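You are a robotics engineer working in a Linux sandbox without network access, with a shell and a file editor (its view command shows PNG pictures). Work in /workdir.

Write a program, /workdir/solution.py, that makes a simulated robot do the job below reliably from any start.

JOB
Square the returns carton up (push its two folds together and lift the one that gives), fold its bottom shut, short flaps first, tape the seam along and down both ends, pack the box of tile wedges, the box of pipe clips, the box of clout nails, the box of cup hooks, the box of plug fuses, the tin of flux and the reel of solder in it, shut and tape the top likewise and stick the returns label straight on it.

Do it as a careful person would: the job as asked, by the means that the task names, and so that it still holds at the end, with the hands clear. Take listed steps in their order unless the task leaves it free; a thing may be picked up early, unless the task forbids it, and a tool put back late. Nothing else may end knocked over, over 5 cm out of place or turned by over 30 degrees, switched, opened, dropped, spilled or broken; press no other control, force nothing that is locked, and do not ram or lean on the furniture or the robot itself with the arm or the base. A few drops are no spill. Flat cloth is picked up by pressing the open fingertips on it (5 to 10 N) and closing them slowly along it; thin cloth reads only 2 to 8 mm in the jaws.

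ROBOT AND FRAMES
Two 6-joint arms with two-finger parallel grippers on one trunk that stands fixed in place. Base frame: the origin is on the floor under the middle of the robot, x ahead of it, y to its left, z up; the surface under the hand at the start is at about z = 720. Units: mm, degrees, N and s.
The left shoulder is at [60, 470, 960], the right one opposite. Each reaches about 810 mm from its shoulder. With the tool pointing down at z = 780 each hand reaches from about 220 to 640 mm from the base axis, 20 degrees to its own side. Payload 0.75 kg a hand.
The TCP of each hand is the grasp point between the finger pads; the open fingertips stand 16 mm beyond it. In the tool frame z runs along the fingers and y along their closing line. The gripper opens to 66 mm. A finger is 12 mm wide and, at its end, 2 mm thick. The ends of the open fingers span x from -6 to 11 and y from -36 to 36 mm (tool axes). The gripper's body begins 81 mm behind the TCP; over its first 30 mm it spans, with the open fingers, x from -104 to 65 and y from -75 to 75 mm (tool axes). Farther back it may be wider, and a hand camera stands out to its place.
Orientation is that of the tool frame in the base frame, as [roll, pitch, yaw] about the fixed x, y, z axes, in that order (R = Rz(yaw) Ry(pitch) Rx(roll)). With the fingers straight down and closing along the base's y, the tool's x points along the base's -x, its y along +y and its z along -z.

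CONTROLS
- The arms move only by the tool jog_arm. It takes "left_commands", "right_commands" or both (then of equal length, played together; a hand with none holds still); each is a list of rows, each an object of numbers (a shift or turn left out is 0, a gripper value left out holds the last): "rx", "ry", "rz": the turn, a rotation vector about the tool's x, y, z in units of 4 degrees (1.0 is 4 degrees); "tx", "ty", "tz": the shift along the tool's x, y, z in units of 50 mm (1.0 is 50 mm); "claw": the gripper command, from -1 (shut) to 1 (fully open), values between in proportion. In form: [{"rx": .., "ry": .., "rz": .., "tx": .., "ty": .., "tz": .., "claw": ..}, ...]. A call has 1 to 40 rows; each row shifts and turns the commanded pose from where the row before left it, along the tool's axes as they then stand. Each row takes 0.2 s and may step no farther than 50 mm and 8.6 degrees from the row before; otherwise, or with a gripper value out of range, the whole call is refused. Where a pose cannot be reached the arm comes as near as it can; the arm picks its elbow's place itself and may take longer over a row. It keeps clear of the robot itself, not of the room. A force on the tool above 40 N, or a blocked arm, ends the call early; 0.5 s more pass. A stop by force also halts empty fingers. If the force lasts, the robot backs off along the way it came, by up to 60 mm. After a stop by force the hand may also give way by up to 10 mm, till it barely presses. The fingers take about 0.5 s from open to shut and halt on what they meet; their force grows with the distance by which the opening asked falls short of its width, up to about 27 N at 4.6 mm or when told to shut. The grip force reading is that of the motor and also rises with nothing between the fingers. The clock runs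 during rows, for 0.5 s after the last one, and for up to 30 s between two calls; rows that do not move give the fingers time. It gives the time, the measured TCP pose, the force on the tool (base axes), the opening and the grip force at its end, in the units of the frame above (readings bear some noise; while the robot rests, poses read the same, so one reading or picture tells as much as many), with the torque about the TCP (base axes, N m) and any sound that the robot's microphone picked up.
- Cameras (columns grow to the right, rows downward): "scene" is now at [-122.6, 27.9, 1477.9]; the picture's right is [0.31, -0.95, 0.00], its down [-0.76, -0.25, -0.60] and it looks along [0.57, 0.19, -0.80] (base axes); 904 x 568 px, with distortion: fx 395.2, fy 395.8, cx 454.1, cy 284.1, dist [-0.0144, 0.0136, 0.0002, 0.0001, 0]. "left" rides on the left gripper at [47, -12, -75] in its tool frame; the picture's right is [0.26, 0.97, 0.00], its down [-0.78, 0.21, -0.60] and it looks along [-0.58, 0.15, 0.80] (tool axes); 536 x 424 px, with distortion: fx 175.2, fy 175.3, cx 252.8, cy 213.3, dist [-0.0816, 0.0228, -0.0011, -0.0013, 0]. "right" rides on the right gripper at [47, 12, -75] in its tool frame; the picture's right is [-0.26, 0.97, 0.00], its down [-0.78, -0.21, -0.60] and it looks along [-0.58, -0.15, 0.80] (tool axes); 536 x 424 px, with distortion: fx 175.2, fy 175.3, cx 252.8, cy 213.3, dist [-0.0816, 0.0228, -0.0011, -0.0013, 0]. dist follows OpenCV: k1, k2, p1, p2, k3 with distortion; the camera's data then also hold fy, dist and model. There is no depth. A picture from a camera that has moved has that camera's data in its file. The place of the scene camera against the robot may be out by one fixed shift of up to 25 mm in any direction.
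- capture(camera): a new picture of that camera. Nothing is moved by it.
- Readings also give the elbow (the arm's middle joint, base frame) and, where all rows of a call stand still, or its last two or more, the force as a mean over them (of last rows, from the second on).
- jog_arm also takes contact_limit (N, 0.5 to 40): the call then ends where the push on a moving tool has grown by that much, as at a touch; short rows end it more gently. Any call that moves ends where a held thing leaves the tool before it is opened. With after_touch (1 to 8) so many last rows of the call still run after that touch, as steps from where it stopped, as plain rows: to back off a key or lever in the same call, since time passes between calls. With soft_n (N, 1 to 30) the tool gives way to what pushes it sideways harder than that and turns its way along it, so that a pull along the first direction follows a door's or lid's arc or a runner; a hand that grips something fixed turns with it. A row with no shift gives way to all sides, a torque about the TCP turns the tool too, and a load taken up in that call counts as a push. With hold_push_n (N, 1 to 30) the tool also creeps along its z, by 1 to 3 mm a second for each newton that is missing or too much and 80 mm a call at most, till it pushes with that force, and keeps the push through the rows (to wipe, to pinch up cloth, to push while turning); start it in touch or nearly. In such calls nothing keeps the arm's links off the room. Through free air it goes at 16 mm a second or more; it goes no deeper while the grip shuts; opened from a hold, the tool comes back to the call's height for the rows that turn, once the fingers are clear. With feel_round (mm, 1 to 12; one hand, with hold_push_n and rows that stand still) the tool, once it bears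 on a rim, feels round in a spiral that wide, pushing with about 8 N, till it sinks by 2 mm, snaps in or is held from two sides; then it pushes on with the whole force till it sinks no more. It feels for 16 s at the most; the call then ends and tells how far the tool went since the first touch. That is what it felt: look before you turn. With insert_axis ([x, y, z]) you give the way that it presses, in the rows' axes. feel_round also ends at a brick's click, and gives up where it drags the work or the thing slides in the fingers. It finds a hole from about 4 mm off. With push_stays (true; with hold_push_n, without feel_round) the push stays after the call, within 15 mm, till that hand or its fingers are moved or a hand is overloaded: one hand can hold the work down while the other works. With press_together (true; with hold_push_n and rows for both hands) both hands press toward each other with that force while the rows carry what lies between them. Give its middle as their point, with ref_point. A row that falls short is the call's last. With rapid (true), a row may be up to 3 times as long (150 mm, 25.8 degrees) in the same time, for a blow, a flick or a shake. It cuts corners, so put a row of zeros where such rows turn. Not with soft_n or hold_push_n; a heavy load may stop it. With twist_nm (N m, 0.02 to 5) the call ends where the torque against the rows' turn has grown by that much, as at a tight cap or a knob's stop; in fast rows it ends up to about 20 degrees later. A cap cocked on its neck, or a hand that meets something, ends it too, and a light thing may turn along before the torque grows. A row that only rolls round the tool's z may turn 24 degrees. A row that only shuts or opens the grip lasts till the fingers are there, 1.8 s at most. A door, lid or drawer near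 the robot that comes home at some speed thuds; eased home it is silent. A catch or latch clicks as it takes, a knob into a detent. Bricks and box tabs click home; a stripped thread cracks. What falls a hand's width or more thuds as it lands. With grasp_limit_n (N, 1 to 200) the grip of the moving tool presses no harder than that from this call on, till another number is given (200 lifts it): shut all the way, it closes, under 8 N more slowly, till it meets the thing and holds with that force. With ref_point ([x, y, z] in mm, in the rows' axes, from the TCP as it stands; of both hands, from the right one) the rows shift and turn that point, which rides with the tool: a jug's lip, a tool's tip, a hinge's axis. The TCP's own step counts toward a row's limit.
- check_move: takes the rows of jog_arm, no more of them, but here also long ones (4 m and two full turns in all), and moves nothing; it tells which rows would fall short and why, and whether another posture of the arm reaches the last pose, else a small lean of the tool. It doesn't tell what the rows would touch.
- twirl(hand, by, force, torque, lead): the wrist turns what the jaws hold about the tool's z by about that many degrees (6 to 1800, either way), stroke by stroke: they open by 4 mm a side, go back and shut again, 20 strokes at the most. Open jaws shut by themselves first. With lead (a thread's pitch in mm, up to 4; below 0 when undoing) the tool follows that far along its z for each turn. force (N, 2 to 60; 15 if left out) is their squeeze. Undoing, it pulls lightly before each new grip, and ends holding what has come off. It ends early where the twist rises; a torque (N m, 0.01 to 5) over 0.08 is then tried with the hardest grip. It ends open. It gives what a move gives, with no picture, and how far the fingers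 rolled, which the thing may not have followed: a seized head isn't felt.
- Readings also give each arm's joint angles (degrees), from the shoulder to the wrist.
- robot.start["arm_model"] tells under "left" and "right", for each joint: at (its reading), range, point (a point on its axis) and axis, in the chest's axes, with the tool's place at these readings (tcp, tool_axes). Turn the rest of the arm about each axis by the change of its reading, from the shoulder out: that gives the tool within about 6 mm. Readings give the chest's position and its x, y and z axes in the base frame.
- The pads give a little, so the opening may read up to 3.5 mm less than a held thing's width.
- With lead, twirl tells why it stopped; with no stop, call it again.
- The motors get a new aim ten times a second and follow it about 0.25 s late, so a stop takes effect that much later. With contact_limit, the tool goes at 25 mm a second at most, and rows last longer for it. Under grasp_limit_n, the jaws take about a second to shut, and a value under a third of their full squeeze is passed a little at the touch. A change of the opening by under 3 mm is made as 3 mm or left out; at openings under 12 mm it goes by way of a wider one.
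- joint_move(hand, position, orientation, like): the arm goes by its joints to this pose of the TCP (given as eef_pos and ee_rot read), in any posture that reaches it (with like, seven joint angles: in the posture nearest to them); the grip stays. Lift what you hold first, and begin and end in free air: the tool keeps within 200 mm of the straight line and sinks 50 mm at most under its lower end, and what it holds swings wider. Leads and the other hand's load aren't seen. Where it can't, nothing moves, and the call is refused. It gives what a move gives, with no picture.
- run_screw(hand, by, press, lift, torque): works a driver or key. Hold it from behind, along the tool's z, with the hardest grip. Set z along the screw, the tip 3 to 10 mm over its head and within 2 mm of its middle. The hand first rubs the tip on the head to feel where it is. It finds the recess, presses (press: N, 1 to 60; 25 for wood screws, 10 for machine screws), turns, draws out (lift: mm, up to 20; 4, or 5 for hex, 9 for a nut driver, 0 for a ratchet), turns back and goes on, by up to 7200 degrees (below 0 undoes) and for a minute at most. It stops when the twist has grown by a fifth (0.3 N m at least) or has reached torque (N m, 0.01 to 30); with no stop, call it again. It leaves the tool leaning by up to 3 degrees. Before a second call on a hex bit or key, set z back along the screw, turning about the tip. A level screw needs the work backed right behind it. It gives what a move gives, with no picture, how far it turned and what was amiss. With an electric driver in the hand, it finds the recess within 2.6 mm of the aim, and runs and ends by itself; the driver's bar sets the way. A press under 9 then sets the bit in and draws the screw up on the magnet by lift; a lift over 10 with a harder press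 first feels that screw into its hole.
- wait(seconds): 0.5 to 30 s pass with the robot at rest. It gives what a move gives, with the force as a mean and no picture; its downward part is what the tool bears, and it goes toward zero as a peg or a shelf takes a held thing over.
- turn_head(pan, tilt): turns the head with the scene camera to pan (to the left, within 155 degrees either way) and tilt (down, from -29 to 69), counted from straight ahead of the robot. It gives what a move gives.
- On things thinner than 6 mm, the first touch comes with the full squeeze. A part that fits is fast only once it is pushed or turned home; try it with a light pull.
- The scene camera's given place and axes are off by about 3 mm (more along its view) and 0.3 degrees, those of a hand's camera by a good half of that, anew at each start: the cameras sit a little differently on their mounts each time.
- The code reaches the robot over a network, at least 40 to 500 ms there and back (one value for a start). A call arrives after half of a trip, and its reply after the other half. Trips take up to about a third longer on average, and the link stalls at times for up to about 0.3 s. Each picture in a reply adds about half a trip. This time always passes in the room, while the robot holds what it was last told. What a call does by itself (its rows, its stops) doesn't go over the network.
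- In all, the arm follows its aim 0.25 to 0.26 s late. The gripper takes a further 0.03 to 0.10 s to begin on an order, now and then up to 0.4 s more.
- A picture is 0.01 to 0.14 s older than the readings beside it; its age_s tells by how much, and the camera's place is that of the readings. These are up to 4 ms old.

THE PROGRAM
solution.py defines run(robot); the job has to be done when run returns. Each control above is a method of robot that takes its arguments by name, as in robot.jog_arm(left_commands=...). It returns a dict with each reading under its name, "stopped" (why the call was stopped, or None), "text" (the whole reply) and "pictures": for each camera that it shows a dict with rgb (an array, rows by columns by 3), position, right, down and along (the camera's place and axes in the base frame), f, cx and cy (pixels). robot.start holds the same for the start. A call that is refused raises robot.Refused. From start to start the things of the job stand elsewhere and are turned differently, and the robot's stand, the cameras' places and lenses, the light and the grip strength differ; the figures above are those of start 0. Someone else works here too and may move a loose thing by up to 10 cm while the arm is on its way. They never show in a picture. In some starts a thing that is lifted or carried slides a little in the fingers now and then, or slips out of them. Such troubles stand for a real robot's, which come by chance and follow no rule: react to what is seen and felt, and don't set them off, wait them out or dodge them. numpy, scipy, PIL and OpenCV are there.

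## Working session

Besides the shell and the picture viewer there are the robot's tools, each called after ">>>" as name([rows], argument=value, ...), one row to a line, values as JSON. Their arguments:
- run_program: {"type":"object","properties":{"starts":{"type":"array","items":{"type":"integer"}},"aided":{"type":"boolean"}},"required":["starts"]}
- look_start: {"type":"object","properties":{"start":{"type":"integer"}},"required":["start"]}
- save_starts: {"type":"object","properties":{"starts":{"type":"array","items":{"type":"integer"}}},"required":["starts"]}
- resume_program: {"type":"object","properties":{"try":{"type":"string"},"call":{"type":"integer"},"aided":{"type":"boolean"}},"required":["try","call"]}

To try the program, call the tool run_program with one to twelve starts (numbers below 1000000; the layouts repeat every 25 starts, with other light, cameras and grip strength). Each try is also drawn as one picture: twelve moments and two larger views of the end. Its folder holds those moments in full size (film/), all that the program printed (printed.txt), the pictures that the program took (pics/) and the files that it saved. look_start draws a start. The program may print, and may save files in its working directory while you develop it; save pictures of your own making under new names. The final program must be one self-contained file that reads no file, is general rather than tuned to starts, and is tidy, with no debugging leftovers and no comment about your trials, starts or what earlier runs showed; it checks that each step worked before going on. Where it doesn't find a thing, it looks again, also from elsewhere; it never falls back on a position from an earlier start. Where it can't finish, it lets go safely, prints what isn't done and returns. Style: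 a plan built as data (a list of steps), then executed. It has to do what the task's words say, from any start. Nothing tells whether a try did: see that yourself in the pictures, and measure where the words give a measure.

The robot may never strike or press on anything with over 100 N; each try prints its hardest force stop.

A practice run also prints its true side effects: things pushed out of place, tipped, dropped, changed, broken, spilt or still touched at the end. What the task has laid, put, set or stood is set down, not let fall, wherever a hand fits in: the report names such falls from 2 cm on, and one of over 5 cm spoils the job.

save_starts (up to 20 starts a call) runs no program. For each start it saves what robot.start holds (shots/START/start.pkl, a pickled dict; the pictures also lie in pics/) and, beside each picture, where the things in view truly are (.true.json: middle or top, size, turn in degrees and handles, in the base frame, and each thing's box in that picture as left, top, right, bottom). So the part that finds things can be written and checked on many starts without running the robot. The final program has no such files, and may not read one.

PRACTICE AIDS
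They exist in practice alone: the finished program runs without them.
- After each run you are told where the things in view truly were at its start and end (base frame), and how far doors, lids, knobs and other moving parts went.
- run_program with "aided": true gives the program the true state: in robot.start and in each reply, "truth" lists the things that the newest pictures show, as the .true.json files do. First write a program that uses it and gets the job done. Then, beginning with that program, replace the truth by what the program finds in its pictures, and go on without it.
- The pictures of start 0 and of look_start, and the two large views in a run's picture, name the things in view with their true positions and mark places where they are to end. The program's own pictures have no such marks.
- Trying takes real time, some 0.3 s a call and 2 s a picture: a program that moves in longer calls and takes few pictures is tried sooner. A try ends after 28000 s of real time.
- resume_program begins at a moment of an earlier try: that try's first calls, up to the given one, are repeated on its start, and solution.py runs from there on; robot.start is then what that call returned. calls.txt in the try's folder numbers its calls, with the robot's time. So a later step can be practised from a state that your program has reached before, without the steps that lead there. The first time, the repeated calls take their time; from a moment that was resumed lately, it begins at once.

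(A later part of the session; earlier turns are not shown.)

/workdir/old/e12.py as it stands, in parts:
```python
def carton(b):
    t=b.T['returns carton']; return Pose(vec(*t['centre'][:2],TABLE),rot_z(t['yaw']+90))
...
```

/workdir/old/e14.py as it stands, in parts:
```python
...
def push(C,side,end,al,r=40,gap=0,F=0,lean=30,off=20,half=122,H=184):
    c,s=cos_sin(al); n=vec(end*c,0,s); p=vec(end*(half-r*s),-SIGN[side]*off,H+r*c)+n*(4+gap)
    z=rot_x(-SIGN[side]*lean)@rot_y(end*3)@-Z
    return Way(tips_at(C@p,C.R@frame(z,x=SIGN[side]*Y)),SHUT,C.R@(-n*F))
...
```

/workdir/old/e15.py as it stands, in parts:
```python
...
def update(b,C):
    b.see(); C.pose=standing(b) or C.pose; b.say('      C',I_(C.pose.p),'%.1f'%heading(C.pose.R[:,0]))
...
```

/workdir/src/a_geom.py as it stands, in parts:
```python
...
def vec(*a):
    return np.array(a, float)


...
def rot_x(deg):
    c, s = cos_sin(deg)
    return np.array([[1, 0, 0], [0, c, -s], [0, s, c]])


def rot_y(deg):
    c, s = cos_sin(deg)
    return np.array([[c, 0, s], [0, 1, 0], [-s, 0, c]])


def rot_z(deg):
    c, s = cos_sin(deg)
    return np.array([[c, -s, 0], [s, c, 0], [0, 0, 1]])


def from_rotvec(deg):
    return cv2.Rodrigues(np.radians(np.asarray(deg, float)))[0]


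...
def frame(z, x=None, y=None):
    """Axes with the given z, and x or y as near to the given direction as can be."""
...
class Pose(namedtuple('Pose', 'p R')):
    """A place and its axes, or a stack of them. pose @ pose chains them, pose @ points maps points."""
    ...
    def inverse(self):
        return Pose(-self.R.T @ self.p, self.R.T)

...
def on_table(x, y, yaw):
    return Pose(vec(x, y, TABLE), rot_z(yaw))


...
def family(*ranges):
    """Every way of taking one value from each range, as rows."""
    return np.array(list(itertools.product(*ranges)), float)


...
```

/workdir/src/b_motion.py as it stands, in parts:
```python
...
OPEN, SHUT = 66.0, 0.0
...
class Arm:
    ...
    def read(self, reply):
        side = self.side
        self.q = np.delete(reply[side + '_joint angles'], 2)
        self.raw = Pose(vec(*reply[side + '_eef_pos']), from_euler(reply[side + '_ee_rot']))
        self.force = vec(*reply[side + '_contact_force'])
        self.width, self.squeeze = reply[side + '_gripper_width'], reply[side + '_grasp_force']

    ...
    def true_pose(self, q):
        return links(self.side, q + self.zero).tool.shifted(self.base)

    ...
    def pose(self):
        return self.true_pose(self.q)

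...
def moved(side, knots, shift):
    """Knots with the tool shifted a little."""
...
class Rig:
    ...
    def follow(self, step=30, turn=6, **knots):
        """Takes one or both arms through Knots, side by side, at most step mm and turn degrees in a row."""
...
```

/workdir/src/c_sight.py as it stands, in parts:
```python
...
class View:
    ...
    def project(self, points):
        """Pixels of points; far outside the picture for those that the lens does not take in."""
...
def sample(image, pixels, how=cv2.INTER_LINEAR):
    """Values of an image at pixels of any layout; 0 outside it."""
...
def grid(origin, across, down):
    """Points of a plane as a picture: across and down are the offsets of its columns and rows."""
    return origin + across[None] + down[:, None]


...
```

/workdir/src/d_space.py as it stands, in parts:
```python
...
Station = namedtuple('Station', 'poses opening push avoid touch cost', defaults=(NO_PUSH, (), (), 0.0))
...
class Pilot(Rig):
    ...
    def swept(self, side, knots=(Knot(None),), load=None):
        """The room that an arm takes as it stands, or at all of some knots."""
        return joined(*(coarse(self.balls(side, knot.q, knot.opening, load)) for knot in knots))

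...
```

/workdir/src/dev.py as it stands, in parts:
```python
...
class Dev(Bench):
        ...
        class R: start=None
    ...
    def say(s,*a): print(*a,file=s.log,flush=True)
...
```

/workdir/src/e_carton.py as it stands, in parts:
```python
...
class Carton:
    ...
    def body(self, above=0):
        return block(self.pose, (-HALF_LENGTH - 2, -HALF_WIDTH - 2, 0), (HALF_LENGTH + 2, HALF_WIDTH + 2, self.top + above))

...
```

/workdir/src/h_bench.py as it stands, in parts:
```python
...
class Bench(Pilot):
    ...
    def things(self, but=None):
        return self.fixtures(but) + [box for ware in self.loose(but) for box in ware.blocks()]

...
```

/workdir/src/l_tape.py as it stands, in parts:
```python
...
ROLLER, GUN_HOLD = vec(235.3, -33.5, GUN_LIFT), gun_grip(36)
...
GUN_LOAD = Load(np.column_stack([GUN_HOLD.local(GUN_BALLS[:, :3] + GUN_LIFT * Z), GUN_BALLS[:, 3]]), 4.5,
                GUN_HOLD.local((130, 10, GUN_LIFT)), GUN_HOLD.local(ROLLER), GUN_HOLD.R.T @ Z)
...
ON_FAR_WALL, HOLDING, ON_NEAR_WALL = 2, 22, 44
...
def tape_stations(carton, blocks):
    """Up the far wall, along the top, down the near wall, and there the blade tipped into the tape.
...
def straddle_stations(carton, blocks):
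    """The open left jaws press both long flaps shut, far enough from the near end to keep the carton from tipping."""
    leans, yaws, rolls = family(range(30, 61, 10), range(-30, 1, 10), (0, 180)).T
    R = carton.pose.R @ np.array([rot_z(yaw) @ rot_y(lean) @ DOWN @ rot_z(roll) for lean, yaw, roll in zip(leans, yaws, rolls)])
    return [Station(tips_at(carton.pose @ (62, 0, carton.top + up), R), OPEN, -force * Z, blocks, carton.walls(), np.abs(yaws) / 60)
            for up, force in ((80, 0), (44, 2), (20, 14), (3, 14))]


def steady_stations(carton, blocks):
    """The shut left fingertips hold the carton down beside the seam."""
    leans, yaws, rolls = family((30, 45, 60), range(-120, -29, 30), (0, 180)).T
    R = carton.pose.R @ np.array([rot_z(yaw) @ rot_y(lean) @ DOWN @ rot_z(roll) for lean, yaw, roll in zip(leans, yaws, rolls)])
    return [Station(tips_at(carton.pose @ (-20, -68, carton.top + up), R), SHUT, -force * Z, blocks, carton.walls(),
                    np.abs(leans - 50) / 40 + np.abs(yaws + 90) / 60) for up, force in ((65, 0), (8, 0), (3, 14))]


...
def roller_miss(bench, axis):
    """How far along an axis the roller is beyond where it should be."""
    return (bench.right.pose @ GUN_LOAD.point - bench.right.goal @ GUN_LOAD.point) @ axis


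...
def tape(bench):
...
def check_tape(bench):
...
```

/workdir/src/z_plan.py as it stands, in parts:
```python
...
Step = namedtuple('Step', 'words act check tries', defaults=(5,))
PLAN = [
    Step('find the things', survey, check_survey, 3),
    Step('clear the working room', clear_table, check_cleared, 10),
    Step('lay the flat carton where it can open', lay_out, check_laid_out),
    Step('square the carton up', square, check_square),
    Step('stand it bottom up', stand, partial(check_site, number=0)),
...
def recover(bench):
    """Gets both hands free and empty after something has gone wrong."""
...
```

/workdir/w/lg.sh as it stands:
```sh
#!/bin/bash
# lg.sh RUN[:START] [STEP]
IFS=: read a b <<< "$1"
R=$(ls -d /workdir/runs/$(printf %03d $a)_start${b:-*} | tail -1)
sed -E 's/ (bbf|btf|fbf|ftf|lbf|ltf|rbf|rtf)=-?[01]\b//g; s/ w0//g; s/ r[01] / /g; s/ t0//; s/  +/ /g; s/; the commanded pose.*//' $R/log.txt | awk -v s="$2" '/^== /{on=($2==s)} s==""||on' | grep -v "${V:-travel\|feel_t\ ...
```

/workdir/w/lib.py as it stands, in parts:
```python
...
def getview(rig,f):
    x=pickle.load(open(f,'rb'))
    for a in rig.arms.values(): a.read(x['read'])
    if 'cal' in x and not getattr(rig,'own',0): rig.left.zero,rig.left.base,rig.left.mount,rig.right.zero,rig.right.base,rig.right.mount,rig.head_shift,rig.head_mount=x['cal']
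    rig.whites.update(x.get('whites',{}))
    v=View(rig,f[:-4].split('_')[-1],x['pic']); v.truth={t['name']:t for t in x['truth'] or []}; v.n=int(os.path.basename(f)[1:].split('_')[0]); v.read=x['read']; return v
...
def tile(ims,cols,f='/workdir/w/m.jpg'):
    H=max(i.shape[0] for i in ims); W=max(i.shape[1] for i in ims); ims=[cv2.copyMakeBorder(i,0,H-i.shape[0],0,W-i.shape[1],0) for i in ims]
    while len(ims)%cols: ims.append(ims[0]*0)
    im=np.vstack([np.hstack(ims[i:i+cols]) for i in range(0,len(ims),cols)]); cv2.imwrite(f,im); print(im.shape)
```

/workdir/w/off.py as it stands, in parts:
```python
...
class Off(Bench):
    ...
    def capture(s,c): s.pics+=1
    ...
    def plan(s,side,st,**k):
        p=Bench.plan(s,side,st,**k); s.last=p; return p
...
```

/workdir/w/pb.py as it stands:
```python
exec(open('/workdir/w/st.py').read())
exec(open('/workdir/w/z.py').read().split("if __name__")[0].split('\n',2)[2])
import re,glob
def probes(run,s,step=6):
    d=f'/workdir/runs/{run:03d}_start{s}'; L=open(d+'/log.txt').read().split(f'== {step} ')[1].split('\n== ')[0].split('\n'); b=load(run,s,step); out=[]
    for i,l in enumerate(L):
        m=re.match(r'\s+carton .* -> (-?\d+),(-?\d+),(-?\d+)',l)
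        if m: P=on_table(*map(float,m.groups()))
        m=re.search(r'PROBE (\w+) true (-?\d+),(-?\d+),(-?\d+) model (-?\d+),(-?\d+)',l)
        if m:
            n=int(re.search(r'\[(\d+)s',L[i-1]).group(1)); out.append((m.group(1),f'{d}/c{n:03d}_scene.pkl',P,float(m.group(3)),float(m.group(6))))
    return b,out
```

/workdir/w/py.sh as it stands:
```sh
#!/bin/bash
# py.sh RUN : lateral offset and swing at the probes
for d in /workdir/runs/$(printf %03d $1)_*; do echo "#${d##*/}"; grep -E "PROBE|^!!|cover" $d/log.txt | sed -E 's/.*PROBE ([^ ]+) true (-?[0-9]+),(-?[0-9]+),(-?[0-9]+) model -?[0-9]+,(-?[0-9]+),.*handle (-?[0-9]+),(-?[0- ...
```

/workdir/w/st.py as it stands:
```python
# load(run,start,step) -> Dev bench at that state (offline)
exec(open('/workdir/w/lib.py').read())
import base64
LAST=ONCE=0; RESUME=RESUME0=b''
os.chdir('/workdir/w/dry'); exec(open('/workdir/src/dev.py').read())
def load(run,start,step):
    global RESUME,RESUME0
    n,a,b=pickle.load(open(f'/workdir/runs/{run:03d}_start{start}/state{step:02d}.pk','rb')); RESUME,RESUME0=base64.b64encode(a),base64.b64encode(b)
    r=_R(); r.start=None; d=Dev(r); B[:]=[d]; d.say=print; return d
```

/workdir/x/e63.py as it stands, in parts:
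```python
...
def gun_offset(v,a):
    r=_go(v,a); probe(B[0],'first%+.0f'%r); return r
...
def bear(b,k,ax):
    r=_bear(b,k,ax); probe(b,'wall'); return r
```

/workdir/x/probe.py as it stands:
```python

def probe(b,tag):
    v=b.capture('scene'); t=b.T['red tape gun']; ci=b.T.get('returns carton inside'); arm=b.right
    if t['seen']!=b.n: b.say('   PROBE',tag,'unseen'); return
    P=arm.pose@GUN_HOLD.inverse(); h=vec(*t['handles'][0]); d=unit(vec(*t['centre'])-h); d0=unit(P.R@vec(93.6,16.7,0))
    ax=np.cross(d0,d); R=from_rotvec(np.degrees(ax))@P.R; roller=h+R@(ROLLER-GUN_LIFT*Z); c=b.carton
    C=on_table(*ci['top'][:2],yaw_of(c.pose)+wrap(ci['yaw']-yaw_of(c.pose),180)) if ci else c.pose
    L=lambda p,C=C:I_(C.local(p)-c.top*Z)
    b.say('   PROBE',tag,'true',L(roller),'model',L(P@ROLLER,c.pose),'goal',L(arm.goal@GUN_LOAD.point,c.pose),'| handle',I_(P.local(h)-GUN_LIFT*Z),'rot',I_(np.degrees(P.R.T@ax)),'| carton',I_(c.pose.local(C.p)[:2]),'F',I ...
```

```bash
cd /workdir; w/py.sh 104; cat w/t60.py
```

```text
#104_start135
first+5:3(-2)r-1 top:10(-2)r-2 wall:14(-4)r-4 wall:19(-2)r-5 c0.26 !! tape the bottom: the tape does not cover the seam first+6:8(0)r-2 top:27(-6)r-9 wall:12(-5)r-4 wall:16(-3)r-4 c0.26 !! tape the bottom: the tape does not cover the seam first+4:1(-2)r0 top:14(-2)r-4 wall:13(-2)r-3 wall:17(-2)r-5 c0.26 !! tape the bottom: the tape does not cover the seam first+7:3(-2)r-1 top:6(-6)r-3 wall:10(-7)r-3 wall:11(-10)r-5 c0.26 !! tape the bottom: the tape does not cover the seam first+7:2(-4)r-1 top:5(-5)r-2 wall:16(-4)r-5 wall:18(-7)r-7 c0.34 !! tape the bottom: the tape does not cover the seam !! FAILED at 6 
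#104_start137
!! clear the working room: stopped in row 1 (left hand): the force on  first+4:6(-1)r-1 top:20(-1)r-6 wall:20(-3)r-6 wall:45(-3)r-15 c0.09 !! tape the bottom: the tape does not cover the seam first+5:5(-1)r-1 top:-1(-4)r-1 wall:8(-10)r-4 wall:9(-13)r-8 c1.00 c0.38 c1.00 first+9:-1(-4)r-1 top:-7(-3)r2 !! tape the top: stopped in row 4 (left hand): the arm was blocked; th first+6:-4(-1)r0 top:-1(1)r0 !! tape the top: an arm fell short at row 2 (row 2: the arm would meet first+6:0(-1)r0 top:18(0)r-6 !! tape the top: an arm fell short at row 2 (row 2: the arm would meet first+7:1(-4)r-1 top:-6(0)r2 wall:4(-4)r-2 wall:4(-6)r-2 c1.00 c0.62 c1.00 !! done 
#104_start140
!! lay the flat carton where it can open: the flat carton does not lie first+1:1(-2)r-1 top:22(5)r-6 wall:23(1)r-7 wall:29(0)r-9 c0.16 !! tape the bottom: the tape does not cover the seam first+4:0(-3)r-1 top:0(1)r1 wall:8(-3)r-4 wall:6(-8)r-5 c1.00 c0.81 c1.00 first+4:40(-1)r-1 top:31(1)r2 wall:45(-4)r-4 wall:53(-2)r-7 c1.00 c1.00 c1.00 !! done 
#104_start141
first+1:-4(-1)r-1 top:1(0)r-3 wall:10(-1)r-5 wall:7(-6)r-6 c0.43 !! tape the bottom: the tape does not cover the seam first+3:-5(-2)r-2 top:-2(0)r-3 wall:4(-2)r-3 wall:9(0)r-4 c0.43 !! tape the bottom: the tape does not cover the seam first-0:-10(-2)r-1 top:-8(5)r0 wall:4(3)r-2 wall:4(-2)r-3 c1.00 c1.00 c1.00 first+5:-3(-2)r-1 top:-10(-1)r2 wall:-5(1)r1 wall:-6(-2)r0 c1.00 c0.62 c1.00 !! done 
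#104_start142
first+7:8(0)r-1 top:3(-5)r-1 wall:-5(-8)r0 wall:-2(-13)r-2 c1.00 c1.00 c1.00 first+13:48(-2)r-1 top:24(-9)r2 wall:9(-11)r1 wall:9(-12)r0 c1.00 c0.62 c1.00 !! done 
#104_start143
!! tape the bottom: stopped in row 4 (right hand): the held thing left !! tape the bottom: the tape gun is not where it was !! tape the bottom: the tape gun is not where it was first+1:3(-1)r-1 top:13(2)r-4 wall:9(-3)r-5 wall:15(-2)r-6 c0.17 !! tape the bottom: the tape does not cover the seam first-16:-15(1)r2 top:3(20)r2 wall:-3(17)r3 wall:-5(15)r3 c1.00 c1.00 c1.00 first+0:-2(-2)r-1 top:-3(4)r1 wall:-2(2)r1 wall:-1(1)r0 c1.00 c0.69 c1.00 !! done 
#104_start144
first+1:0(-1)r-1 top:-4(1)r1 wall:15(-1)r-5 wall:16(-4)r-6 c0.62 !! tape the bottom: the tape does not cover the seam first+2:3(0)r-1 top:2(-2)r-1 wall:6(-3)r-3 wall:8(-7)r-5 c0.97 c1.00 c1.00 first+6:1(-1)r-2 top:-8(-3)r1 wall:-3(-5)r0 wall:-3(-7)r0 c1.00 c0.62 c1.00 !! done 
#104_start146
first+5:0(-2)r0 top:-1(-4)r0 wall:17(-7)r-6 wall:44(-4)r-15 c0.43 !! tape the bottom: the tape does not cover the seam first+5:2(0)r-1 top:-5(-6)r0 wall:17(-5)r-5 wall:25(-5)r-7 c0.78 !! tape the bottom: the tape does not cover the seam !! tape the bottom: stopped in row 9 (right hand): the held thing left first+5:-1(-1)r-1 top:2(-3)r-1 wall:16(-4)r-5 wall:35(-4)r-11 c0.79 !! tape the bottom: the tape does not cover the seam first+5:1(-1)r-1 top:3(-3)r-2 wall:19(-7)r-7 wall:41(-4)r-14 c0.79 !! tape the bottom: the tape does not cover the seam !! FAILED at 6 
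#104_start147
first+3:5(1)r-1 top:10(-2)r-4 wall:8(-4)r-4 wall:9(-6)r-5 c0.17 !! tape the bottom: the tape does not cover the seam first+3:4(-1)r-2 top:33(0)r-10 wall:34(-2)r-13 wall:32(-6)r-19 c0.17 !! tape the bottom: the tape does not cover the seam first+3:0(-1)r-1 top:4(-2)r-3 wall:10(-5)r-4 wall:11(-6)r-6 c0.26 !! tape the bottom: the tape does not cover the seam first+4:6(-1)r-2 top:37(1)r-11 wall:11(-5)r-5 wall:11(-7)r-7 c0.26 !! tape the bottom: the tape does not cover the seam first+6:4(-1)r-2 top:9(-4)r-5 wall:16(-5)r-7 wall:21(-2)r-7 c0.26 !! tape the bottom: the tape does not cover the seam !! FAILED at 6 
#104_start149
!! clear the working room: stopped in row 8 (right hand): the force on !! clear the working room: stopped in row 5 (right hand): the arm was  !! clear the working room: stopped in row 5 (right hand): the arm was  !! clear the working room: stopped in row 5 (right hand): the arm was  !! clear the working room: there is no room to open the carton !! clear the working room: there is no room to open the carton !! clear the working room: there is no room to open the carton !! clear the working room: there is no room to open the carton !! clear the working room: there is no room to open the carton !! clear the working room: there is no room to open the carton !! FAILED at 1 
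# t60.py RUN STEP starts.. : rectified near wall + top in the last scene picture of a tape step
exec(open('/workdir/w/st.py').read())
import re
run,step=int(sys.argv[1]),int(sys.argv[2]); ims=[]
for s in sys.argv[3:]:
    d=f'/workdir/runs/{run:03d}_start{s}'
    try: b=load(run,int(s),step+1)
    except FileNotFoundError: continue
    txt=open(d+'/log.txt').read().split(f'== {step} ')[1].split('\n== ')[0]
    n=re.findall(r'\[(\d+)s\]',txt)[-1]; v=getview(b,f'{d}/c{int(n):03d}_scene.pkl'); c=b.carton
    ys=np.linspace(-100,100,200)[:,None]
    top=sample(v.rgb,v.project(grid(c.pose@(0,0,c.top),ys*c.pose.R[:,1],np.linspace(-135,124,259)[:,None]*c.pose.R[:,0])),cv2.INTER_CUBIC)
    wall=sample(v.rgb,v.project(grid(c.pose@(124,0,c.top),ys*c.pose.R[:,1],-np.linspace(0,105,105)[:,None]*Z)),cv2.INTER_CUBIC)
    im=np.vstack([top,wall])[:,:,::-1]; im=np.clip(im.astype(float)*170/np.median(im),0,255).astype(np.uint8).copy(); cv2.putText(im,s,(3,14),0,0.5,(0,0,255),1); ims.append(im)
tile(ims,6)
```

```bash
cd /workdir; cat > w/t73.py <<'Q'
# t73.py RUN STEP starts.. : rectified top + near wall at every tape check of a step
exec(open('/workdir/w/st.py').read())
import re
run,step=int(sys.argv[1]),int(sys.argv[2]); ims=[]
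for s in sys.argv[3:]:
    s,_,cnt=s.partition(':')
    d=f'/workdir/runs/{run:03d}_start{s}'
    b=load(run,int(s),step)
    txt=open(d+'/log.txt').read().split(f'== {step} ')[1].split('\n== ')[0]
    ms=re.findall(r'\[(\d+)s\][^\n]*\n(?: +carton [^\n]*\n)*? +carton \S+ -> (\S+) [^\n]*\n +cover (\S+)',txt)
    for n,p,cv in ms[:int(cnt or 9)]:
        v=getview(b,f'{d}/c{int(n):03d}_scene.pkl'); c=b.carton; c.pose=on_table(*map(float,p.split(',')))
        ys=np.linspace(-75,75,150)[:,None]
        top=sample(v.rgb,v.project(grid(c.pose@(0,0,c.top),ys*c.pose.R[:,1],np.linspace(-135,124,259)[:,None]*c.pose.R[:,0])),cv2.INTER_CUBIC)
        wall=sample(v.rgb,v.project(grid(c.pose@(124,0,c.top),ys*c.pose.R[:,1],-np.linspace(0,85,85)[:,None]*Z)),cv2.INTER_CUBIC)
        im=np.vstack([top,wall])[:,:,::-1]; im=np.clip(im.astype(float)*170/np.median(im),0,255).astype(np.uint8).copy(); cv2.putText(im,s+' '+cv,(3,14),0,0.5,(255,0,0),1); ims.append(im)
tile(ims,8)
Q
python3 w/t73.py 104 6 135:2 137 140 141 142 143 144 146:2 
```

```text
(688, 1200, 3)
```

View /workdir/w/m.jpg

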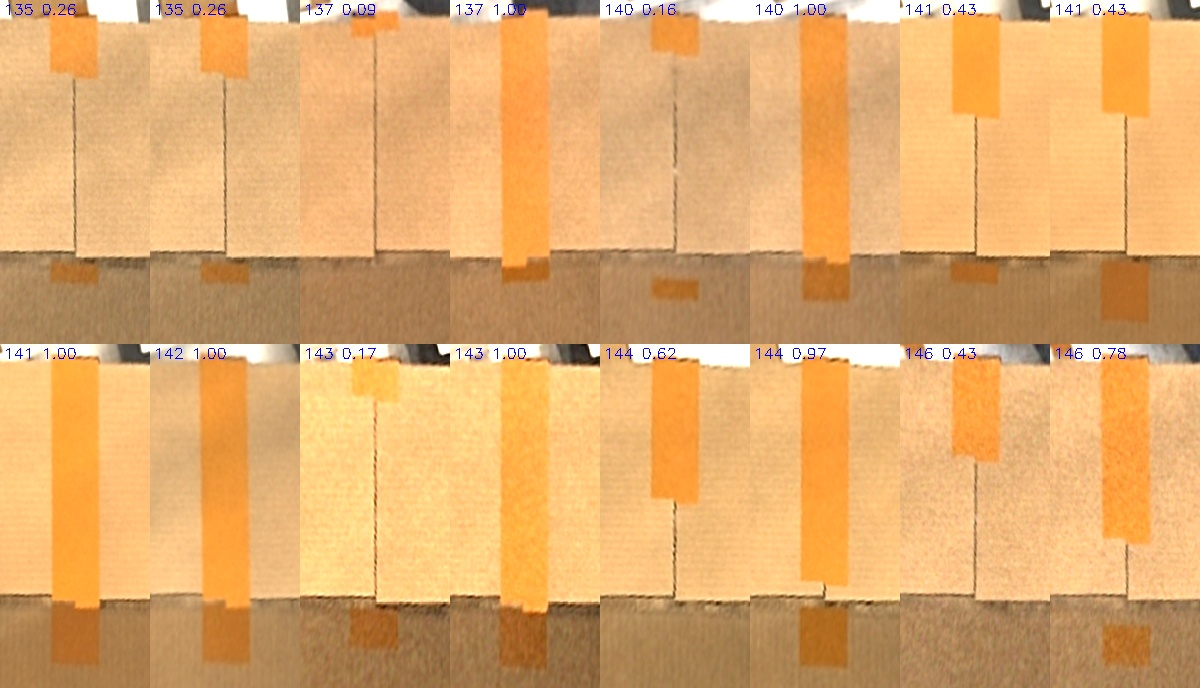

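```bash
cd /workdir; W=175 w/lg.sh 104:141 6 | sed -n '1,24p' | grep -v carton\ [0-9]; W=175 w/lg.sh 104:141 17 | sed -n '8,22p'| grep -v carton\ [0-9]; cat w/t68.py; python3 -c "
import pickle;d=pickle.load(open(sorted(__import__('glob').glob('runs/104_start141/c1[89]*scene.pkl'))[0],'rb'));print([t for t in d['truth'] if 'gun' in t['name']])"
```

```text
== 6 tape the bottom n=152 t=499 cpu=61
 [153s] C 446,8,856 y158 t90 bbf=53 btf=2 bw=92 lbf=89
156 tape L 344,-47,924 e -6,-1,0 F -2,2,20 w65
 hand sees tape gun q0.58 517,-442,-4 -> 518,-445,-3 err 8,-2,2
 hand sees tape gun q0.59 518,-445,-3 -> 525,-444,-4 err 15,-1,1
163 take_gun R 568,-446,741 e -1,1,0 F -4,0,4 w50
165 take_gun R 591,-446,808 e -2,1,-2 F 0,0,-8 w22
 [166s] C 445,4,856 y158 t90 bbf=90 bw=92 fbf=90 rbf=94 rw=88
 [168s] C 445,4,856 y158 t90 bbf=90 bw=92 fbf=90 rbf=94 rw=88
 [169s] C 445,4,856 y158 t90 bbf=90 bw=92 fbf=90 rbf=94 rw=88
170 start_tape R 560,-116,1044 e -3,3,-6 F 11,2,-3 w22 heard:rip
172 start_tape R 407,-39,1086 e -5,2,-2 r2 F -1,-2,-1 w22 heard:rip, rip heard:rip
 [173s] C 445,4,856 y158 t90 bbf=90 bw=92 fbf=90 rbf=94 rw=88
174 tape L 344,-47,924 e -5,-1,0 F -2,5,4 w66
175 tape L 345,-48,962 e -4,-2,-2 F 0,-1,-1 w66
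176 tape L 320,37,972 e -4,-2,-3 F 1,-4,0
178 tape L 462,-6,925 e -3,-3,5 F 3,-2,23
180 end_tape R 147,62,988 e 1,0,3 F -6,3,0 w22 heard:rip, rip, snap heard:rip
 [181s] C 446,6,856 y158 t90 bbf=90 fbf=90 lbf=90 lw=88 rbf=94
182 end_tape R 144,66,978 e -3,3,10 r3 F -7,4,3 w22
437 take_gun R 593,-447,809 e 0,0,-2 F -1,-1,-7 w22
 [438s] C 450,22,772 y-28 t90 btf=90 bw=92 ftf=90 ltf=91 lw=88 rtf=90
 [441s] C 450,22,772 y-28 t90 btf=90 bw=92 ftf=90 ltf=91 lw=88 rtf=90
 [442s] C 450,22,772 y-28 t90 btf=90 bw=92 ftf=90 ltf=91 lw=88 rtf=90
443 start_tape R 550,-111,965 e -5,3,-4 F 11,2,-4 w22 heard:rip
445 start_tape R 424,-28,1009 e 0,-3,0 F 6,3,4 w22 heard:rip, rip heard:rip
 [446s] C 450,22,772 y-28 t90 btf=90 bw=92 ftf=90 ltf=91 lw=88
447 tape L 348,-19,844 e -4,1,3 F -7,13,12 w65
448 tape L 343,-12,851 e -9,7,-31 r4 F -1,-1,-14 w66
449 tape L 332,67,891 e -4,-1,-1 F 2,-3,-2
451 tape L 465,4,843 e -3,-4,3 F 2,-2,22
453 end_tape R 163,106,909 e -4,-2,-4 F -8,5,-3 w22 heard:rip, rip, rip, rip, rip heard:rip
454 bear R 163,106,909 e 0,-3,-4 F -4,-4,-2 w22
exec(open('/workdir/w/pb.py').read())
for run,s in ((103,142),(103,147),(103,140),(103,146)):
    b,ps=probes(run,s)
    for tag,f,P,y,m in ps:
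        if tag!='first': continue
        v=getview(b,f); b.right.q=v.joints['right']; print('%d:%.1f'%(y-m,gun_offset(v,b.right)),end=' ')
print()
for run,s,step in ((101,142,6),(101,143,17),(101,141,6),(101,141,17),(101,140,17)):
    b=load(run,int(s),step); c=b.carton; t0=time.time()
    r=b.plan('right',tape_stations(c,b.things(b.gun)),turn=11,beside=[None],load=GUN_LOAD); o=[]
    for k in r.knots:
        R=c.pose.R.T@(b.right.true_pose(k.q)@GUN_HOLD.inverse()).R; w=R[:,2]
        o.append('%.0f/%.0f/%.0f'%(np.degrees(np.arctan2(-R[2,0],R[2,1])),np.degrees(np.arcsin(w[2])),np.degrees(np.arctan2(-w[0],w[1]))))
    print(s,'%.1fs room %.0f'%(time.time()-t0,r.room),' '.join(o[8:24]+o[30:31]+o[38:46]).replace('-0','0').replace('/0/0',''), [tuple(k.q[3:5].round().astype(int).tolist()) for k in r.knots[10:23]],r.knots[44].q.round())
    blocks=b.things(b.gun); first, second = (b.swept('right', knots, GUN_LOAD) for knots in (r.knots[:HOLDING + 1], r.knots[HOLDING:]))
    b.plan('left', straddle_stations(c, blocks), beside=[None, None, None, first]); b.plan('left', steady_stations(c, blocks), beside=[second])
[{'name': 'red tape gun', 'centre': [182.0, 32.0, 992.0], 'size': [307.0, 125.0, 58.0], 'yaw': -32.0, 'tilt': 89, 'foot_top_z': [882.0, 1102.0], 'handles': [[103.0, 82.0, 1007.0]]}]
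```

```bash
cd /workdir; for s in 141 147 144 142; do echo "#$s"; grep -E "PROBE (top|wall)|cover 0|^== (6|17)|^[0-9]+ end_tape" runs/104_start$s/log.txt | awk '/^==/{n=0} /PROBE top/{k=0} {k++} k<=3 || /cover|==/' | sed -E 's/ +PROBE //; s/\| carton [^ ]+//; s/heard://g; s/^[0-9]+ end_tape R [^ ]+/  /; s/ n=.*//' | cut -c1-130 | head -${N:-11}; done; cat > w/t74.py <<'Q'
exec(open('/workdir/w/st.py').read())
for run,s,step in ((104,141,6),(104,147,6),(104,141,17)):
    b=load(run,int(s),step); c=b.carton
    r=b.plan('right',tape_stations(c,b.things(b.gun)),turn=11,beside=[None],load=GUN_LOAD); o=[]
    for i,k in enumerate(r.knots):
        R=c.pose.R.T@(b.right.true_pose(k.q)@GUN_HOLD.inverse()).R; w=R[:,2]
        o.append('%d:%.0f/%.0f/%.0f(%d,%d)'%(i,np.degrees(np.arctan2(-R[2,0],R[2,1])),np.degrees(np.arcsin(w[2])),np.degrees(np.arctan2(-w[0],w[1])),k.q[3],k.q[4]))
    print(s,step,' '.join(o[9:12]+o[17:40:3]+o[39:46]))
Q
python3 w/t74.py
```

```text
#141
== 6 tape the bottom
top true -70,1,13 model -56,0,8 goal -66,-1,12 | handle 1,-4,-4 rot 1,-3,4  F 0,2,-1 w22.2
   e 1,0,3 r1 F -6,3,0 w22 rip, rip, snap rip
wall true 139,10,-11 model 136,-1,-10 goal 137,-1,-13 | handle -2,3,-6 rot 1,-5,-1  F 7,-1,0 w21.8
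   cover 0.43
top true -75,-2,13 model -61,0,8 goal -66,-1,12 | handle 3,-4,-4 rot 0,-3,4  F -2,-5,2 w22.2
   e -1,0,0 r0 F -5,3,0 w22 rip, rip, snap rip
wall true 141,4,-14 model 138,-2,-12 goal 137,-1,-13 | handle 0,3,-4 rot 1,-3,-1  F 6,-1,0 w21.8
   cover 0.43
top true -70,-8,13 model -63,5,9 goal -66,3,12 | handle -1,-3,-2 rot 0,0,2  F -2,-4,4 w21.8
   e 0,-1,1 r1 F -5,2,-1 w22 rip, rip, rip, rip, rip, rip rip
#147
== 6 tape the bottom
top true -81,10,14 model -62,-2,5 goal -66,-4,12 | handle 7,2,-1 rot 1,-4,6  F -2,-5,3 w22.2
   e -4,-1,4 r1 F -7,3,0 w22 snap rip
wall true 139,8,-11 model 140,-4,-9 goal 140,-4,-13 | handle 11,8,-2 rot 1,-4,-2  F 6,0,1 w21.8
   cover 0.17
top true -72,33,13 model -58,0,0 goal -66,-3,12 | handle 7,3,-7 rot 2,-10,5  F -2,-5,1 w21.8
   e 3,-2,2 r1 F -5,2,0 w22 snap
wall true 141,34,-10 model 132,-2,-10 goal 134,-3,-13 | handle 9,8,-11 rot 2,-13,-1  F 7,-2,-1 w21.5
   cover 0.17
top true -83,4,13 model -57,-2,2 goal -66,-2,12 | handle 7,3,0 rot 0,-3,7  F 0,0,0 w22.6
   e -5,1,3 r1 F -7,4,1 w22 snap rip
#144
== 6 tape the bottom
top true -79,-4,14 model -61,1,10 goal -66,0,12 | handle 5,-6,-1 rot 0,1,5  F 0,0,1 w22.3
   e -3,0,4 r1 F -7,3,0 w22 rip, rip, snap
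wall true 139,15,-11 model 140,-1,-9 goal 140,0,-13 | handle 3,1,-4 rot 1,-5,0  F 6,1,-1 w22.0
   cover 0.62
top true -71,2,13 model -59,-2,11 goal -66,-2,12 | handle 4,-5,-2 rot 0,-1,4  F 0,1,2 w22.0
   e -2,0,3 r1 F -6,4,0 w22 rip, rip, rip, rip snap, rip
wall true 139,6,-12 model 138,-3,-9 goal 137,-2,-13 | handle 2,1,-3 rot 1,-3,-1  F 7,-1,0 w22.0
   cover 0.97
== 17 tape the top
top true -90,-8,13 model -63,-3,7 goal -66,-5,12 | handle 3,-7,1 rot 0,1,7  F -2,-5,2 w22.3
#142
== 6 tape the bottom
top true -81,3,14 model -62,-5,5 goal -66,-7,12 | handle 3,-3,2 rot 0,-1,6  F -2,-4,3 w21.8
   e -10,1,1 r1 F -8,2,0 w22 rip, rip, rip, rip, rip rip
wall true 138,-5,-3 model 147,-8,-16 goal 143,-8,-13 | handle 5,1,5 rot 0,0,4  F 4,2,-2 w21.5
== 17 tape the top
top true -145,24,12 model -64,-9,11 goal -66,-11,12 | handle 4,-3,5 rot 0,2,4  F -2,-5,3 w21.8
   e -8,2,3 r1 F -8,4,1 w22 rip, rip, rip, rip, rip rip
wall true 67,9,-7 model 145,-11,-17 goal 143,-12,-13 | handle 3,0,5 rot 0,1,3  F 3,4,-1 w21.8
   cover 0.62
141 6 9:80/6/0(29,57) 10:70/6/0(20,44) 11:62/0/-0(21,28) 17:42/0/-0(117,-11) 20:50/6/0(160,-21) 23:54/6/0(162,-25) 26:58/6/0(163,-28) 29:58/6/0(156,-30) 32:58/6/-0(149,-32) 35:58/6/0(144,-35) 38:58/6/0(140,-39) 39:50/6/0(127,-43) 40:42/6/-2(117,-51) 41:34/4/-4(108,-58) 42:26/2/-6(100,-64) 43:18/0/-6(92,-68) 44:18/-0/-6(92,-68) 45:18/-0/-6(91,-68)
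147 6 9:80/6/0(25,51) 10:70/6/0(16,38) 11:62/-0/-0(18,23) 17:46/-4/-0(103,-8) 20:50/6/-0(152,-23) 23:54/6/-0(155,-27) 26:58/6/0(156,-30) 29:58/6/0(148,-32) 32:58/6/-0(141,-35) 35:58/6/0(136,-38) 38:58/6/-0(132,-42) 39:50/6/-0(120,-47) 40:42/6/-2(110,-55) 41:34/4/-4(101,-62) 42:26/2/-6(94,-69) 43:18/-0/-6(87,-73) 44:18/-0/-6(87,-73) 45:18/0/-6(86,-73)
141 17 9:80/6/0(29,37) 10:80/6/0(28,36) 11:74/0/0(35,23) 17:54/-0/-0(114,-8) 20:58/6/-0(151,-17) 23:58/6/-0(141,-19) 26:58/6/-0(135,-22) 29:58/6/-0(130,-26) 32:58/6/-0(128,-30) 35:58/6/-0(126,-34) 38:58/6/-0(125,-38) 39:50/6/-0(117,-45) 40:42/6/-2(112,-53) 41:34/4/-4(106,-61) 42:26/2/-6(100,-67) 43:22/-0/-6(96,-70) 44:22/0/-6(96,-70) 45:26/-0/-6(96,-67)
```

```bash
cd /workdir; sed -n '40,70p' x/e62.py; for s in 147 140; do grep -E "PROBE (k13|t|e)|variant|cover|^[0-9]+ end_tape" runs/103_start$s/log.txt | sed -E 's/ +PROBE //; s/\| carton [^ ]+//; s/heard://g; s/^[0-9]+ end_tape R [^ ]+ e [^ ]+ r[0-9] F [^ ]+ w[0-9]+/   /; s/ goal [^ ]+//; s/\| handle [^ ]+//; s/ w2.*//' | awk '/^(k|t|e)/{print; next} {printf "%s ",$0}' | cut -c1-150 | head -20; done; sed -n '/^def tape_stations/,/^def straddle/p' old/l_tape_ctx15.py
```

```text
    for a,c in ((1,5),(5,17),(17,wall-1),(wall-1,wall+1)):
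        b.follow(6,3,right=knots[a:c]); probe(b,'k%d'%(c+13))
    b.capture('right')
    knots = bear(b, knots[wall:], -seam)
    b.follow(5, 3, right=knots[1:2]); knots=bear(b, knots[1:], -seam)
    b.follow(5, 3, right=knots[1:2]); probe(b,'low')
    b.follow(5, 3, right=knots[2:])
def tapes(b):
    for v in (1,2,0):
        VAR['v']=v; b.say('!! variant',v)
        try: tape(b); check_tape(b)
        except (Trouble,b.robot.Refused) as e: b.say('!!',str(e)[:80]); recover(b)
PLAN[6]=Step('tape',tapes,lambda b:0)
!! variant 1     snap                         !! variant 2 !! variant 0 
!! variant 1     rip     rip, rip, rip, rip         rip                cover 1.00    cover 0.75    cover 1.00 !! variant 2         snap               
def tape_stations(carton, blocks, depth):
    """Up the far wall from a depth, along the top, down the near wall, and there the blade tipped into the tape."""
    at, steep, flat = partial(roller_station, carton, blocks), range(80, 96, 5), range(22, 39, 4)
    way = [at(-136 - gap, -depth, steep, (force, 0), 88) for gap, force in ((25, 0), (8, 0), (0, 6))]
    way += [at(-136, -down, steep, (6, 0), 85) for down in (30, 15, 5)]
    way += [at(-124 - 12 * c, 12 * s, range(70, 91, 5), (3, -2 * s), 80) for c, s in map(cos_sin, (0, 30, 60, 90))]
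    way += [at(x, 12, range(22, 86, 4), (1.5, -min(9, (x + 132) / 4.5)), 55, range(-8, 9, 4)) for x in range(-114, 115, 12)]
    way += [at(x, z, flat, push, 28) for x, z, push in (
        (130, 12, (2, -5)), (148, 10, (3, -1)), (150, -5, (2, -2)), (140, -15, (0, -2)), (137, -20, (-7, -2)),
        (137, -32, (-7, -2)), (137, -depth, (-7, -2)))]
    for slope in (42, 50, 56, 61):
        c, s = cos_sin(slope)
        way.append(at(125 + max(12, 24.5 * s - 11 * c), -depth, (slope,), (-5, 0)))
    return way + [at(x, z, (58,)) for x, z in ((145, -depth), (172, -depth), (175, 40))]


def straddle_stations(carton, blocks):
```

```bash
cd /workdir; for s in 147 140 146 142; do echo "#$s"; grep -E "PROBE k(14|18|30|[34][0-9])|variant|cover|^[0-9]+ end_tape" runs/103_start$s/log.txt | sed -E 's/ +PROBE (k[0-9]+) true ([^ ]+) model [^ ]+ goal [^ ]+ \| handle [^ ]+ rot -?[0-9]+,([^ ]+) \| carton [^ ]+ F [^,]+,[^,]+,([^ ]+).*/[\2 r\3 F\4]/; s/heard://g; s/^[0-9]+ end_tape R [^ ]+ e [^ ]+ r[0-9] F [^ ]+ w[0-9]+ ?//; s/rip,? ?/R/g; s/snap,? ?/S/g; s/ +cover /c/' | awk '/variant/{printf "\n"} {printf "%s ",$0}' | cut -c1-230; echo; done
```

```text
#147

!! variant 1 [-78,18,13 r-5,7 F4] S [-38,22,12 r-7,7 F1]  [108,24,12 r-7,6 F1]  [149,24,-4 r-8,1 F-2]  [132,28,-18 r-8,-2 F-1]    
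!! variant 2 
!! variant 0 

#140

!! variant 1 [-80,2,12 r-1,8 F1] R [-38,5,12 r-1,8 F2] RRRR [109,4,12 r-1,8 F1]  [154,4,-9 r-2,2 F-3] R [139,22,-38 r-6,-6 F-3]    c1.00 c0.75 c1.00 
!! variant 2 [-80,23,14 r-7,9 F2]  [-34,22,13 r-8,9 F-1] S [104,24,13 r-7,9 F1]  [158,22,-17 r-7,-2 F-2]  [139,27,-34 r-8,-5 F-2]    c1.00 c0.75 c1.00 
!! variant 0 [-87,9,13 r-2,8 F1]  [-42,11,12 r-2,8 F3] S [103,11,12 r-3,8 F2]  [158,5,-19 r-2,-3 F-3]  [139,12,-34 r-3,-6 F-2]    c1.00 c0.75 c1.00 

#146

!! variant 1 [-81,10,13 r-2,9 F2]  [-38,14,13 r-4,9 F2] S [106,13,13 r-4,9 F0] R [164,13,-28 r-2,-5 F-2]  [132,21,-37 r-4,-6 F-1]    c0.36 !! the tape does notcthe seam 
!! variant 2 
!! variant 0 

#142

!! variant 1 [-70,11,12 r-3,6 F2]  [-29,14,13 r-3,6 F0] S [115,15,12 r-3,6 F0]  [155,11,-6 r-2,1 F-3]  [139,12,-13 r-4,-1 F1]    c0.26 !! the tape does notcthe seam 
!! variant 2 [-76,-1,13 r1,7 F2] R [-33,2,12 r1,6 F2] RRRR [112,3,13 r1,6 F1]  [152,3,-2 r0,3 F-2] R [137,3,-14 r-2,2 F-2] R R S c1.00 c1.00 c1.00 
!! variant 0 [-72,16,11 r-3,6 F1]  [-28,13,12 r-3,6 F-2] S [114,13,12 r-3,7 F0]  [156,9,-6 r-2,2 F-2]  [140,17,-19 r-4,-1 F-1]    c1.00 c1.00 c1.00 
```

```bash
cd /workdir; cat w/pb.py; cat > w/t75.py <<'Q'
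exec(open('/workdir/w/st.py').read())
import re
run=int(sys.argv[1])
for s in sys.argv[2:]:
    d=f'/workdir/runs/{run:03d}_start{s}'; b=load(run,int(s),6); txt=open(d+'/log.txt').read(); o=[]
    for m in re.finditer(r'\[(\d+)s\][^\n]*\n +PROBE (\S+) true (\S+) model (\S+) .*?rot (\S+)|cover (\S+)|== 17',txt):
        if not m.group(1): o.append(('c'+m.group(6)+'\n') if m.group(6) else 'TOP'); continue
        f=f'{d}/c{int(m.group(1)):03d}_scene.pkl'; D=pickle.load(open(f,'rb')); t=[t for t in D['truth'] if 'gun' in t['name']][0]
        v=getview(b,f); P=b.right.true_pose(v.joints['right'])@GUN_HOLD.inverse()
        o.append('%s y%s r%s tilt %d (m%.0f)'%(m.group(2)[:1],m.group(3).split(',')[1],m.group(5).split(',')[1],90-t['tilt'],np.degrees(np.arcsin(P.R[2,2]))))
    print('#',s,'\n',re.sub(r'\n \| c\S+\n \| c\S+\n','\n',' | '.join(o)))
Q
python3 w/t75.py 104 141 147 142 144
```

```text
exec(open('/workdir/w/st.py').read())
exec(open('/workdir/w/z.py').read().split("if __name__")[0].split('\n',2)[2])
import re,glob
def probes(run,s,step=6):
    d=f'/workdir/runs/{run:03d}_start{s}'; L=open(d+'/log.txt').read().split(f'== {step} ')[1].split('\n== ')[0].split('\n'); b=load(run,s,step); out=[]
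    for i,l in enumerate(L):
        m=re.match(r'\s+carton .* -> (-?\d+),(-?\d+),(-?\d+)',l)
        if m: P=on_table(*map(float,m.groups()))
        m=re.search(r'PROBE (\w+) true (-?\d+),(-?\d+),(-?\d+) model (-?\d+),(-?\d+)',l)
        if m:
            n=int(re.search(r'\[(\d+)s',L[i-1]).group(1)); out.append((m.group(1),f'{d}/c{n:03d}_scene.pkl',P,float(m.group(3)),float(m.group(6))))
    return b,out
# 141 
 f y-4 r-1 tilt 1 (m-0) | t y1 r-3 tilt 9 (m6) | w y10 r-5 tilt 1 (m-1) | w y7 r-6 tilt 2 (m0) | c0.43
 | cthe
 | f y-5 r-2 tilt 2 (m-0) | t y-2 r-3 tilt 10 (m6) | w y4 r-3 tilt 0 (m-0) | w y9 r-4 tilt 1 (m0) | c0.43
 | cthe
 | f y-10 r-1 tilt 0 (m-1) | t y-8 r0 tilt 6 (m6) | w y4 r-2 tilt 0 (m-0) | w y4 r-3 tilt 1 (m0) | c1.00
 | TOP | f y-3 r-1 tilt 1 (m-1) | t y-10 r2 tilt 5 (m6) | w y-5 r1 tilt -1 (m-0) | w y-6 r0 tilt 1 (m1) | c1.00

# 147 
 f y5 r-1 tilt 1 (m-0) | t y10 r-4 tilt 13 (m6) | w y8 r-4 tilt 0 (m-0) | w y9 r-5 tilt 1 (m1) | c0.17
 | cthe
 | f y4 r-2 tilt 1 (m-0) | t y33 r-10 tilt 18 (m7) | w y34 r-13 tilt 8 (m-0) | w y32 r-19 tilt 9 (m1) | c0.17
 | cthe
 | f y0 r-1 tilt 1 (m-0) | t y4 r-3 tilt 12 (m6) | w y10 r-4 tilt 1 (m-0) | w y11 r-6 tilt 1 (m1) | c0.26
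 | cthe
 | f y6 r-2 tilt 1 (m-0) | t y37 r-11 tilt 20 (m7) | w y11 r-5 tilt 5 (m-0) | w y11 r-7 tilt 6 (m1) | c0.26
 | cthe
 | f y4 r-2 tilt 2 (m-0) | t y9 r-5 tilt 16 (m7) | w y16 r-7 tilt 8 (m-0) | w y21 r-7 tilt 8 (m0) | c0.26
 | cthe

# 142 
 f y8 r-1 tilt 1 (m-0) | t y3 r-1 tilt 12 (m7) | w y-5 r0 tilt 4 (m-0) | w y-2 r-2 tilt 3 (m-0) | c1.00
 | TOP | f y48 r-1 tilt 1 (m-0) | t y24 r2 tilt 6 (m6) | w y9 r1 tilt 0 (m-1) | w y9 r0 tilt 1 (m0) | c1.00

# 144 
 f y0 r-1 tilt 0 (m-0) | t y-4 r1 tilt 7 (m6) | w y15 r-5 tilt 2 (m-0) | w y16 r-6 tilt 2 (m0) | c0.62
 | cthe
 | f y3 r-1 tilt 1 (m-0) | t y2 r-1 tilt 8 (m6) | w y6 r-3 tilt 1 (m-0) | w y8 r-5 tilt 1 (m0) | c0.97
 | TOP | f y1 r-2 tilt 1 (m-0) | t y-8 r1 tilt 8 (m6) | w y-3 r0 tilt 0 (m-1) | w y-3 r0 tilt 1 (m1) | c1.00
```

```bash
cd /workdir; cat x/probe.py > x/e64.py; cat >> x/e64.py <<'Q'
VAR=dict(c=6,s=0)
def roller_station(carton, blocks, x, z, slopes, like=None, push=(0, 0), facing=(0, 0), sway=(0,)):
    slopes, rolls, yaws = family(slopes, sway, sway).T
    cock = from_rotvec(VAR['c'] * vec(facing[1], 0, -facing[0]) - VAR['s'] * vec(facing[0], 0, facing[1]))
    R = cock @ np.array([rot_z(yaw) @ rot_x(roll) @ rot_y(-slope) @ frame(Y, x=-X) for slope, roll, yaw in zip(slopes, rolls, yaws)])
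    cost = (np.abs(rolls) + np.abs(yaws)) / 6 + (np.abs(slopes - like) / 20 if like else 0)
    return Station(carton.pose @ Pose(vec(x, 0, carton.top + z) - R @ ROLLER, R) @ GUN_HOLD, SHUT,
                   carton.pose.R @ vec(push[0], 0, push[1]), blocks, [carton.body()], cost)
def start_tape(bench, run):
    seam, across, _ = bench.carton.pose.R.T
    off=gun_offset(bench.capture('scene'), bench.right); probe(bench,'first%+.0f'%off)
    knots = moved('right', run.knots, -(off + roller_miss(bench, across)) * across)
    inward, shift, bench.heard = seam + 0.17 * Z, 0, ''
    bench.follow(5, 3, right=knots[1:ON_FAR_WALL + 1])
    while 'rip' not in bench.heard and shift < 110 - 2.5 * bench.right.squeeze:
        shift += 6
        bench.follow(5, 3, right=moved('right', [knots[ON_FAR_WALL]], shift * inward))
    shifts = [shift + more for more in (5, 9, 12, 12)] + [share * (shift + 12) for share in (0.9, 0.7, 0.5, 0.3, 0.15)]
    climb = [moved('right', [knot], by * inward)[0] for knot, by in zip(knots[ON_FAR_WALL:], shifts)]
    for tag,ks in (('wall',climb[:4]),('corner',climb[4:]),('air',knots[11:18]),('hold',knots[18:HOLDING+1])):
        bench.follow(5, 3, right=ks); probe(bench,tag)
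    return knots[HOLDING:]
def end_tape(b, knots):
    seam, wall = b.carton.pose.R[:, 0], ON_NEAR_WALL - HOLDING
    for a,c in ((1,6),(6,11),(11,17),(17,wall+1)):
        b.follow(6,3,right=knots[a:c]); probe(b,'k%d'%(c+21))
    knots = bear(b, knots[wall:], -seam)
    b.follow(5, 3, right=knots[1:2]); knots=bear(b, knots[1:], -seam)
    b.follow(5, 3, right=knots[1:2]); probe(b,'low')
    b.follow(5, 3, right=knots[2:])
def tapes(b):
    for c,s in ((0,5),(6,5),(0,0),(0,10)):
        VAR.update(c=c,s=s); b.say('!! variant',c,s)
        try: tape(b); check_tape(b)
        except (Trouble,b.robot.Refused) as e: b.say('!!',str(e)[:80]); recover(b)
PLAN[6]=Step('tape',tapes,lambda b:0)
Q
cat > w/t76.py <<'Q'
exec(open('/workdir/w/st.py').read())
exec(open('/workdir/x/e64.py').read().split('def start_tape')[0])
for run,s,step in ((104,141,6),(104,147,6),(104,141,17)):
  for c_,s_ in ((0,5),(6,5),(0,0),(0,10)):
    VAR.update(c=c_,s=s_)
    b=load(run,int(s),step); c=b.carton
    try: r=b.plan('right',tape_stations(c,b.things(b.gun)),turn=11,beside=[None],load=GUN_LOAD); o=[]
    except OutOfReach as e: print(s,step,c_,s_,e); continue
    for i,k in enumerate(r.knots):
        R=c.pose.R.T@(b.right.true_pose(k.q)@GUN_HOLD.inverse()).R; w=R[:,2]
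        o.append('%.0f(%d,%d)'%(np.degrees(np.arctan2(-R[2,0],R[2,1])),k.q[3],k.q[4]))
    print(s,step,c_,s_,' '.join(o[9:12]+o[17:21]+o[26:40:6]))
    try:
        blocks=b.things(b.gun); first, second = (b.swept('right', knots, GUN_LOAD) for knots in (r.knots[:HOLDING + 1], r.knots[HOLDING:]))
        b.plan('left', straddle_stations(c, blocks), beside=[None, None, None, first]); b.plan('left', steady_stations(c, blocks), beside=[second])
    except OutOfReach as e: print('   ',e)
Q
python3 w/t76.py
```

```text
141 6 0 5 80(34,44) 75(28,38) 66(26,32) 46(79,-10) 42(108,-17) 46(122,-17) 50(136,-17) 58(146,-22) 58(132,-30) 58(126,-39)
141 6 6 5 80(24,53) 75(19,47) 66(17,30) 42(113,-16) 46(141,-23) 50(151,-25) 54(159,-27) 58(154,-31) 58(143,-37) 58(136,-44)
141 6 0 0 80(39,49) 75(35,42) 66(26,32) 46(79,-10) 42(110,-10) 42(108,-12) 46(128,-11) 58(159,-18) 58(139,-24) 58(129,-33)
141 6 0 10 80(28,41) 75(20,35) 66(17,30) 46(79,-10) 42(108,-24) 50(130,-21) 54(140,-22) 58(137,-27) 58(128,-35) 58(124,-44)
147 6 0 5 80(31,39) 75(25,33) 66(23,27) 50(84,-8) 46(114,-18) 50(130,-18) 54(144,-19) 58(137,-25) 58(124,-33) 58(118,-43)
147 6 6 5 80(20,47) 75(15,41) 70(27,32) 46(134,-13) 50(146,-26) 54(155,-28) 58(162,-30) 58(147,-33) 58(135,-39) 58(129,-47)
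147 6 0 0 80(36,44) 75(32,37) 66(23,27) 46(67,-14) 42(97,-13) 46(121,-13) 50(143,-14) 58(151,-21) 58(130,-28) 58(121,-37)
147 6 0 10 80(24,35) 75(16,30) 66(14,25) 50(84,-8) 50(123,-23) 54(135,-23) 58(145,-24) 58(129,-30) 58(121,-39) 58(117,-48)
141 17 0 5 80(36,25) 80(35,24) 74(35,23) 54(114,-8) 58(122,-11) 58(119,-13) 58(117,-14) 58(111,-23) 58(110,-32) 58(113,-41)
141 17 6 5 80(21,34) 80(20,33) 74(35,23) 54(114,-8) 54(132,-20) 58(142,-20) 58(140,-21) 58(130,-27) 58(126,-35) 58(125,-43)
141 17 0 0 80(44,30) 75(38,23) 66(60,13) 50(94,-12) 54(105,-8) 54(103,-9) 54(102,-11) 58(110,-16) 58(109,-26) 58(111,-35)
141 17 0 10 75(10,18) 75(7,18) 74(35,23) 54(114,-8) 58(117,-17) 58(116,-19) 58(115,-20) 58(111,-29) 58(112,-38) 58(114,-46)
```

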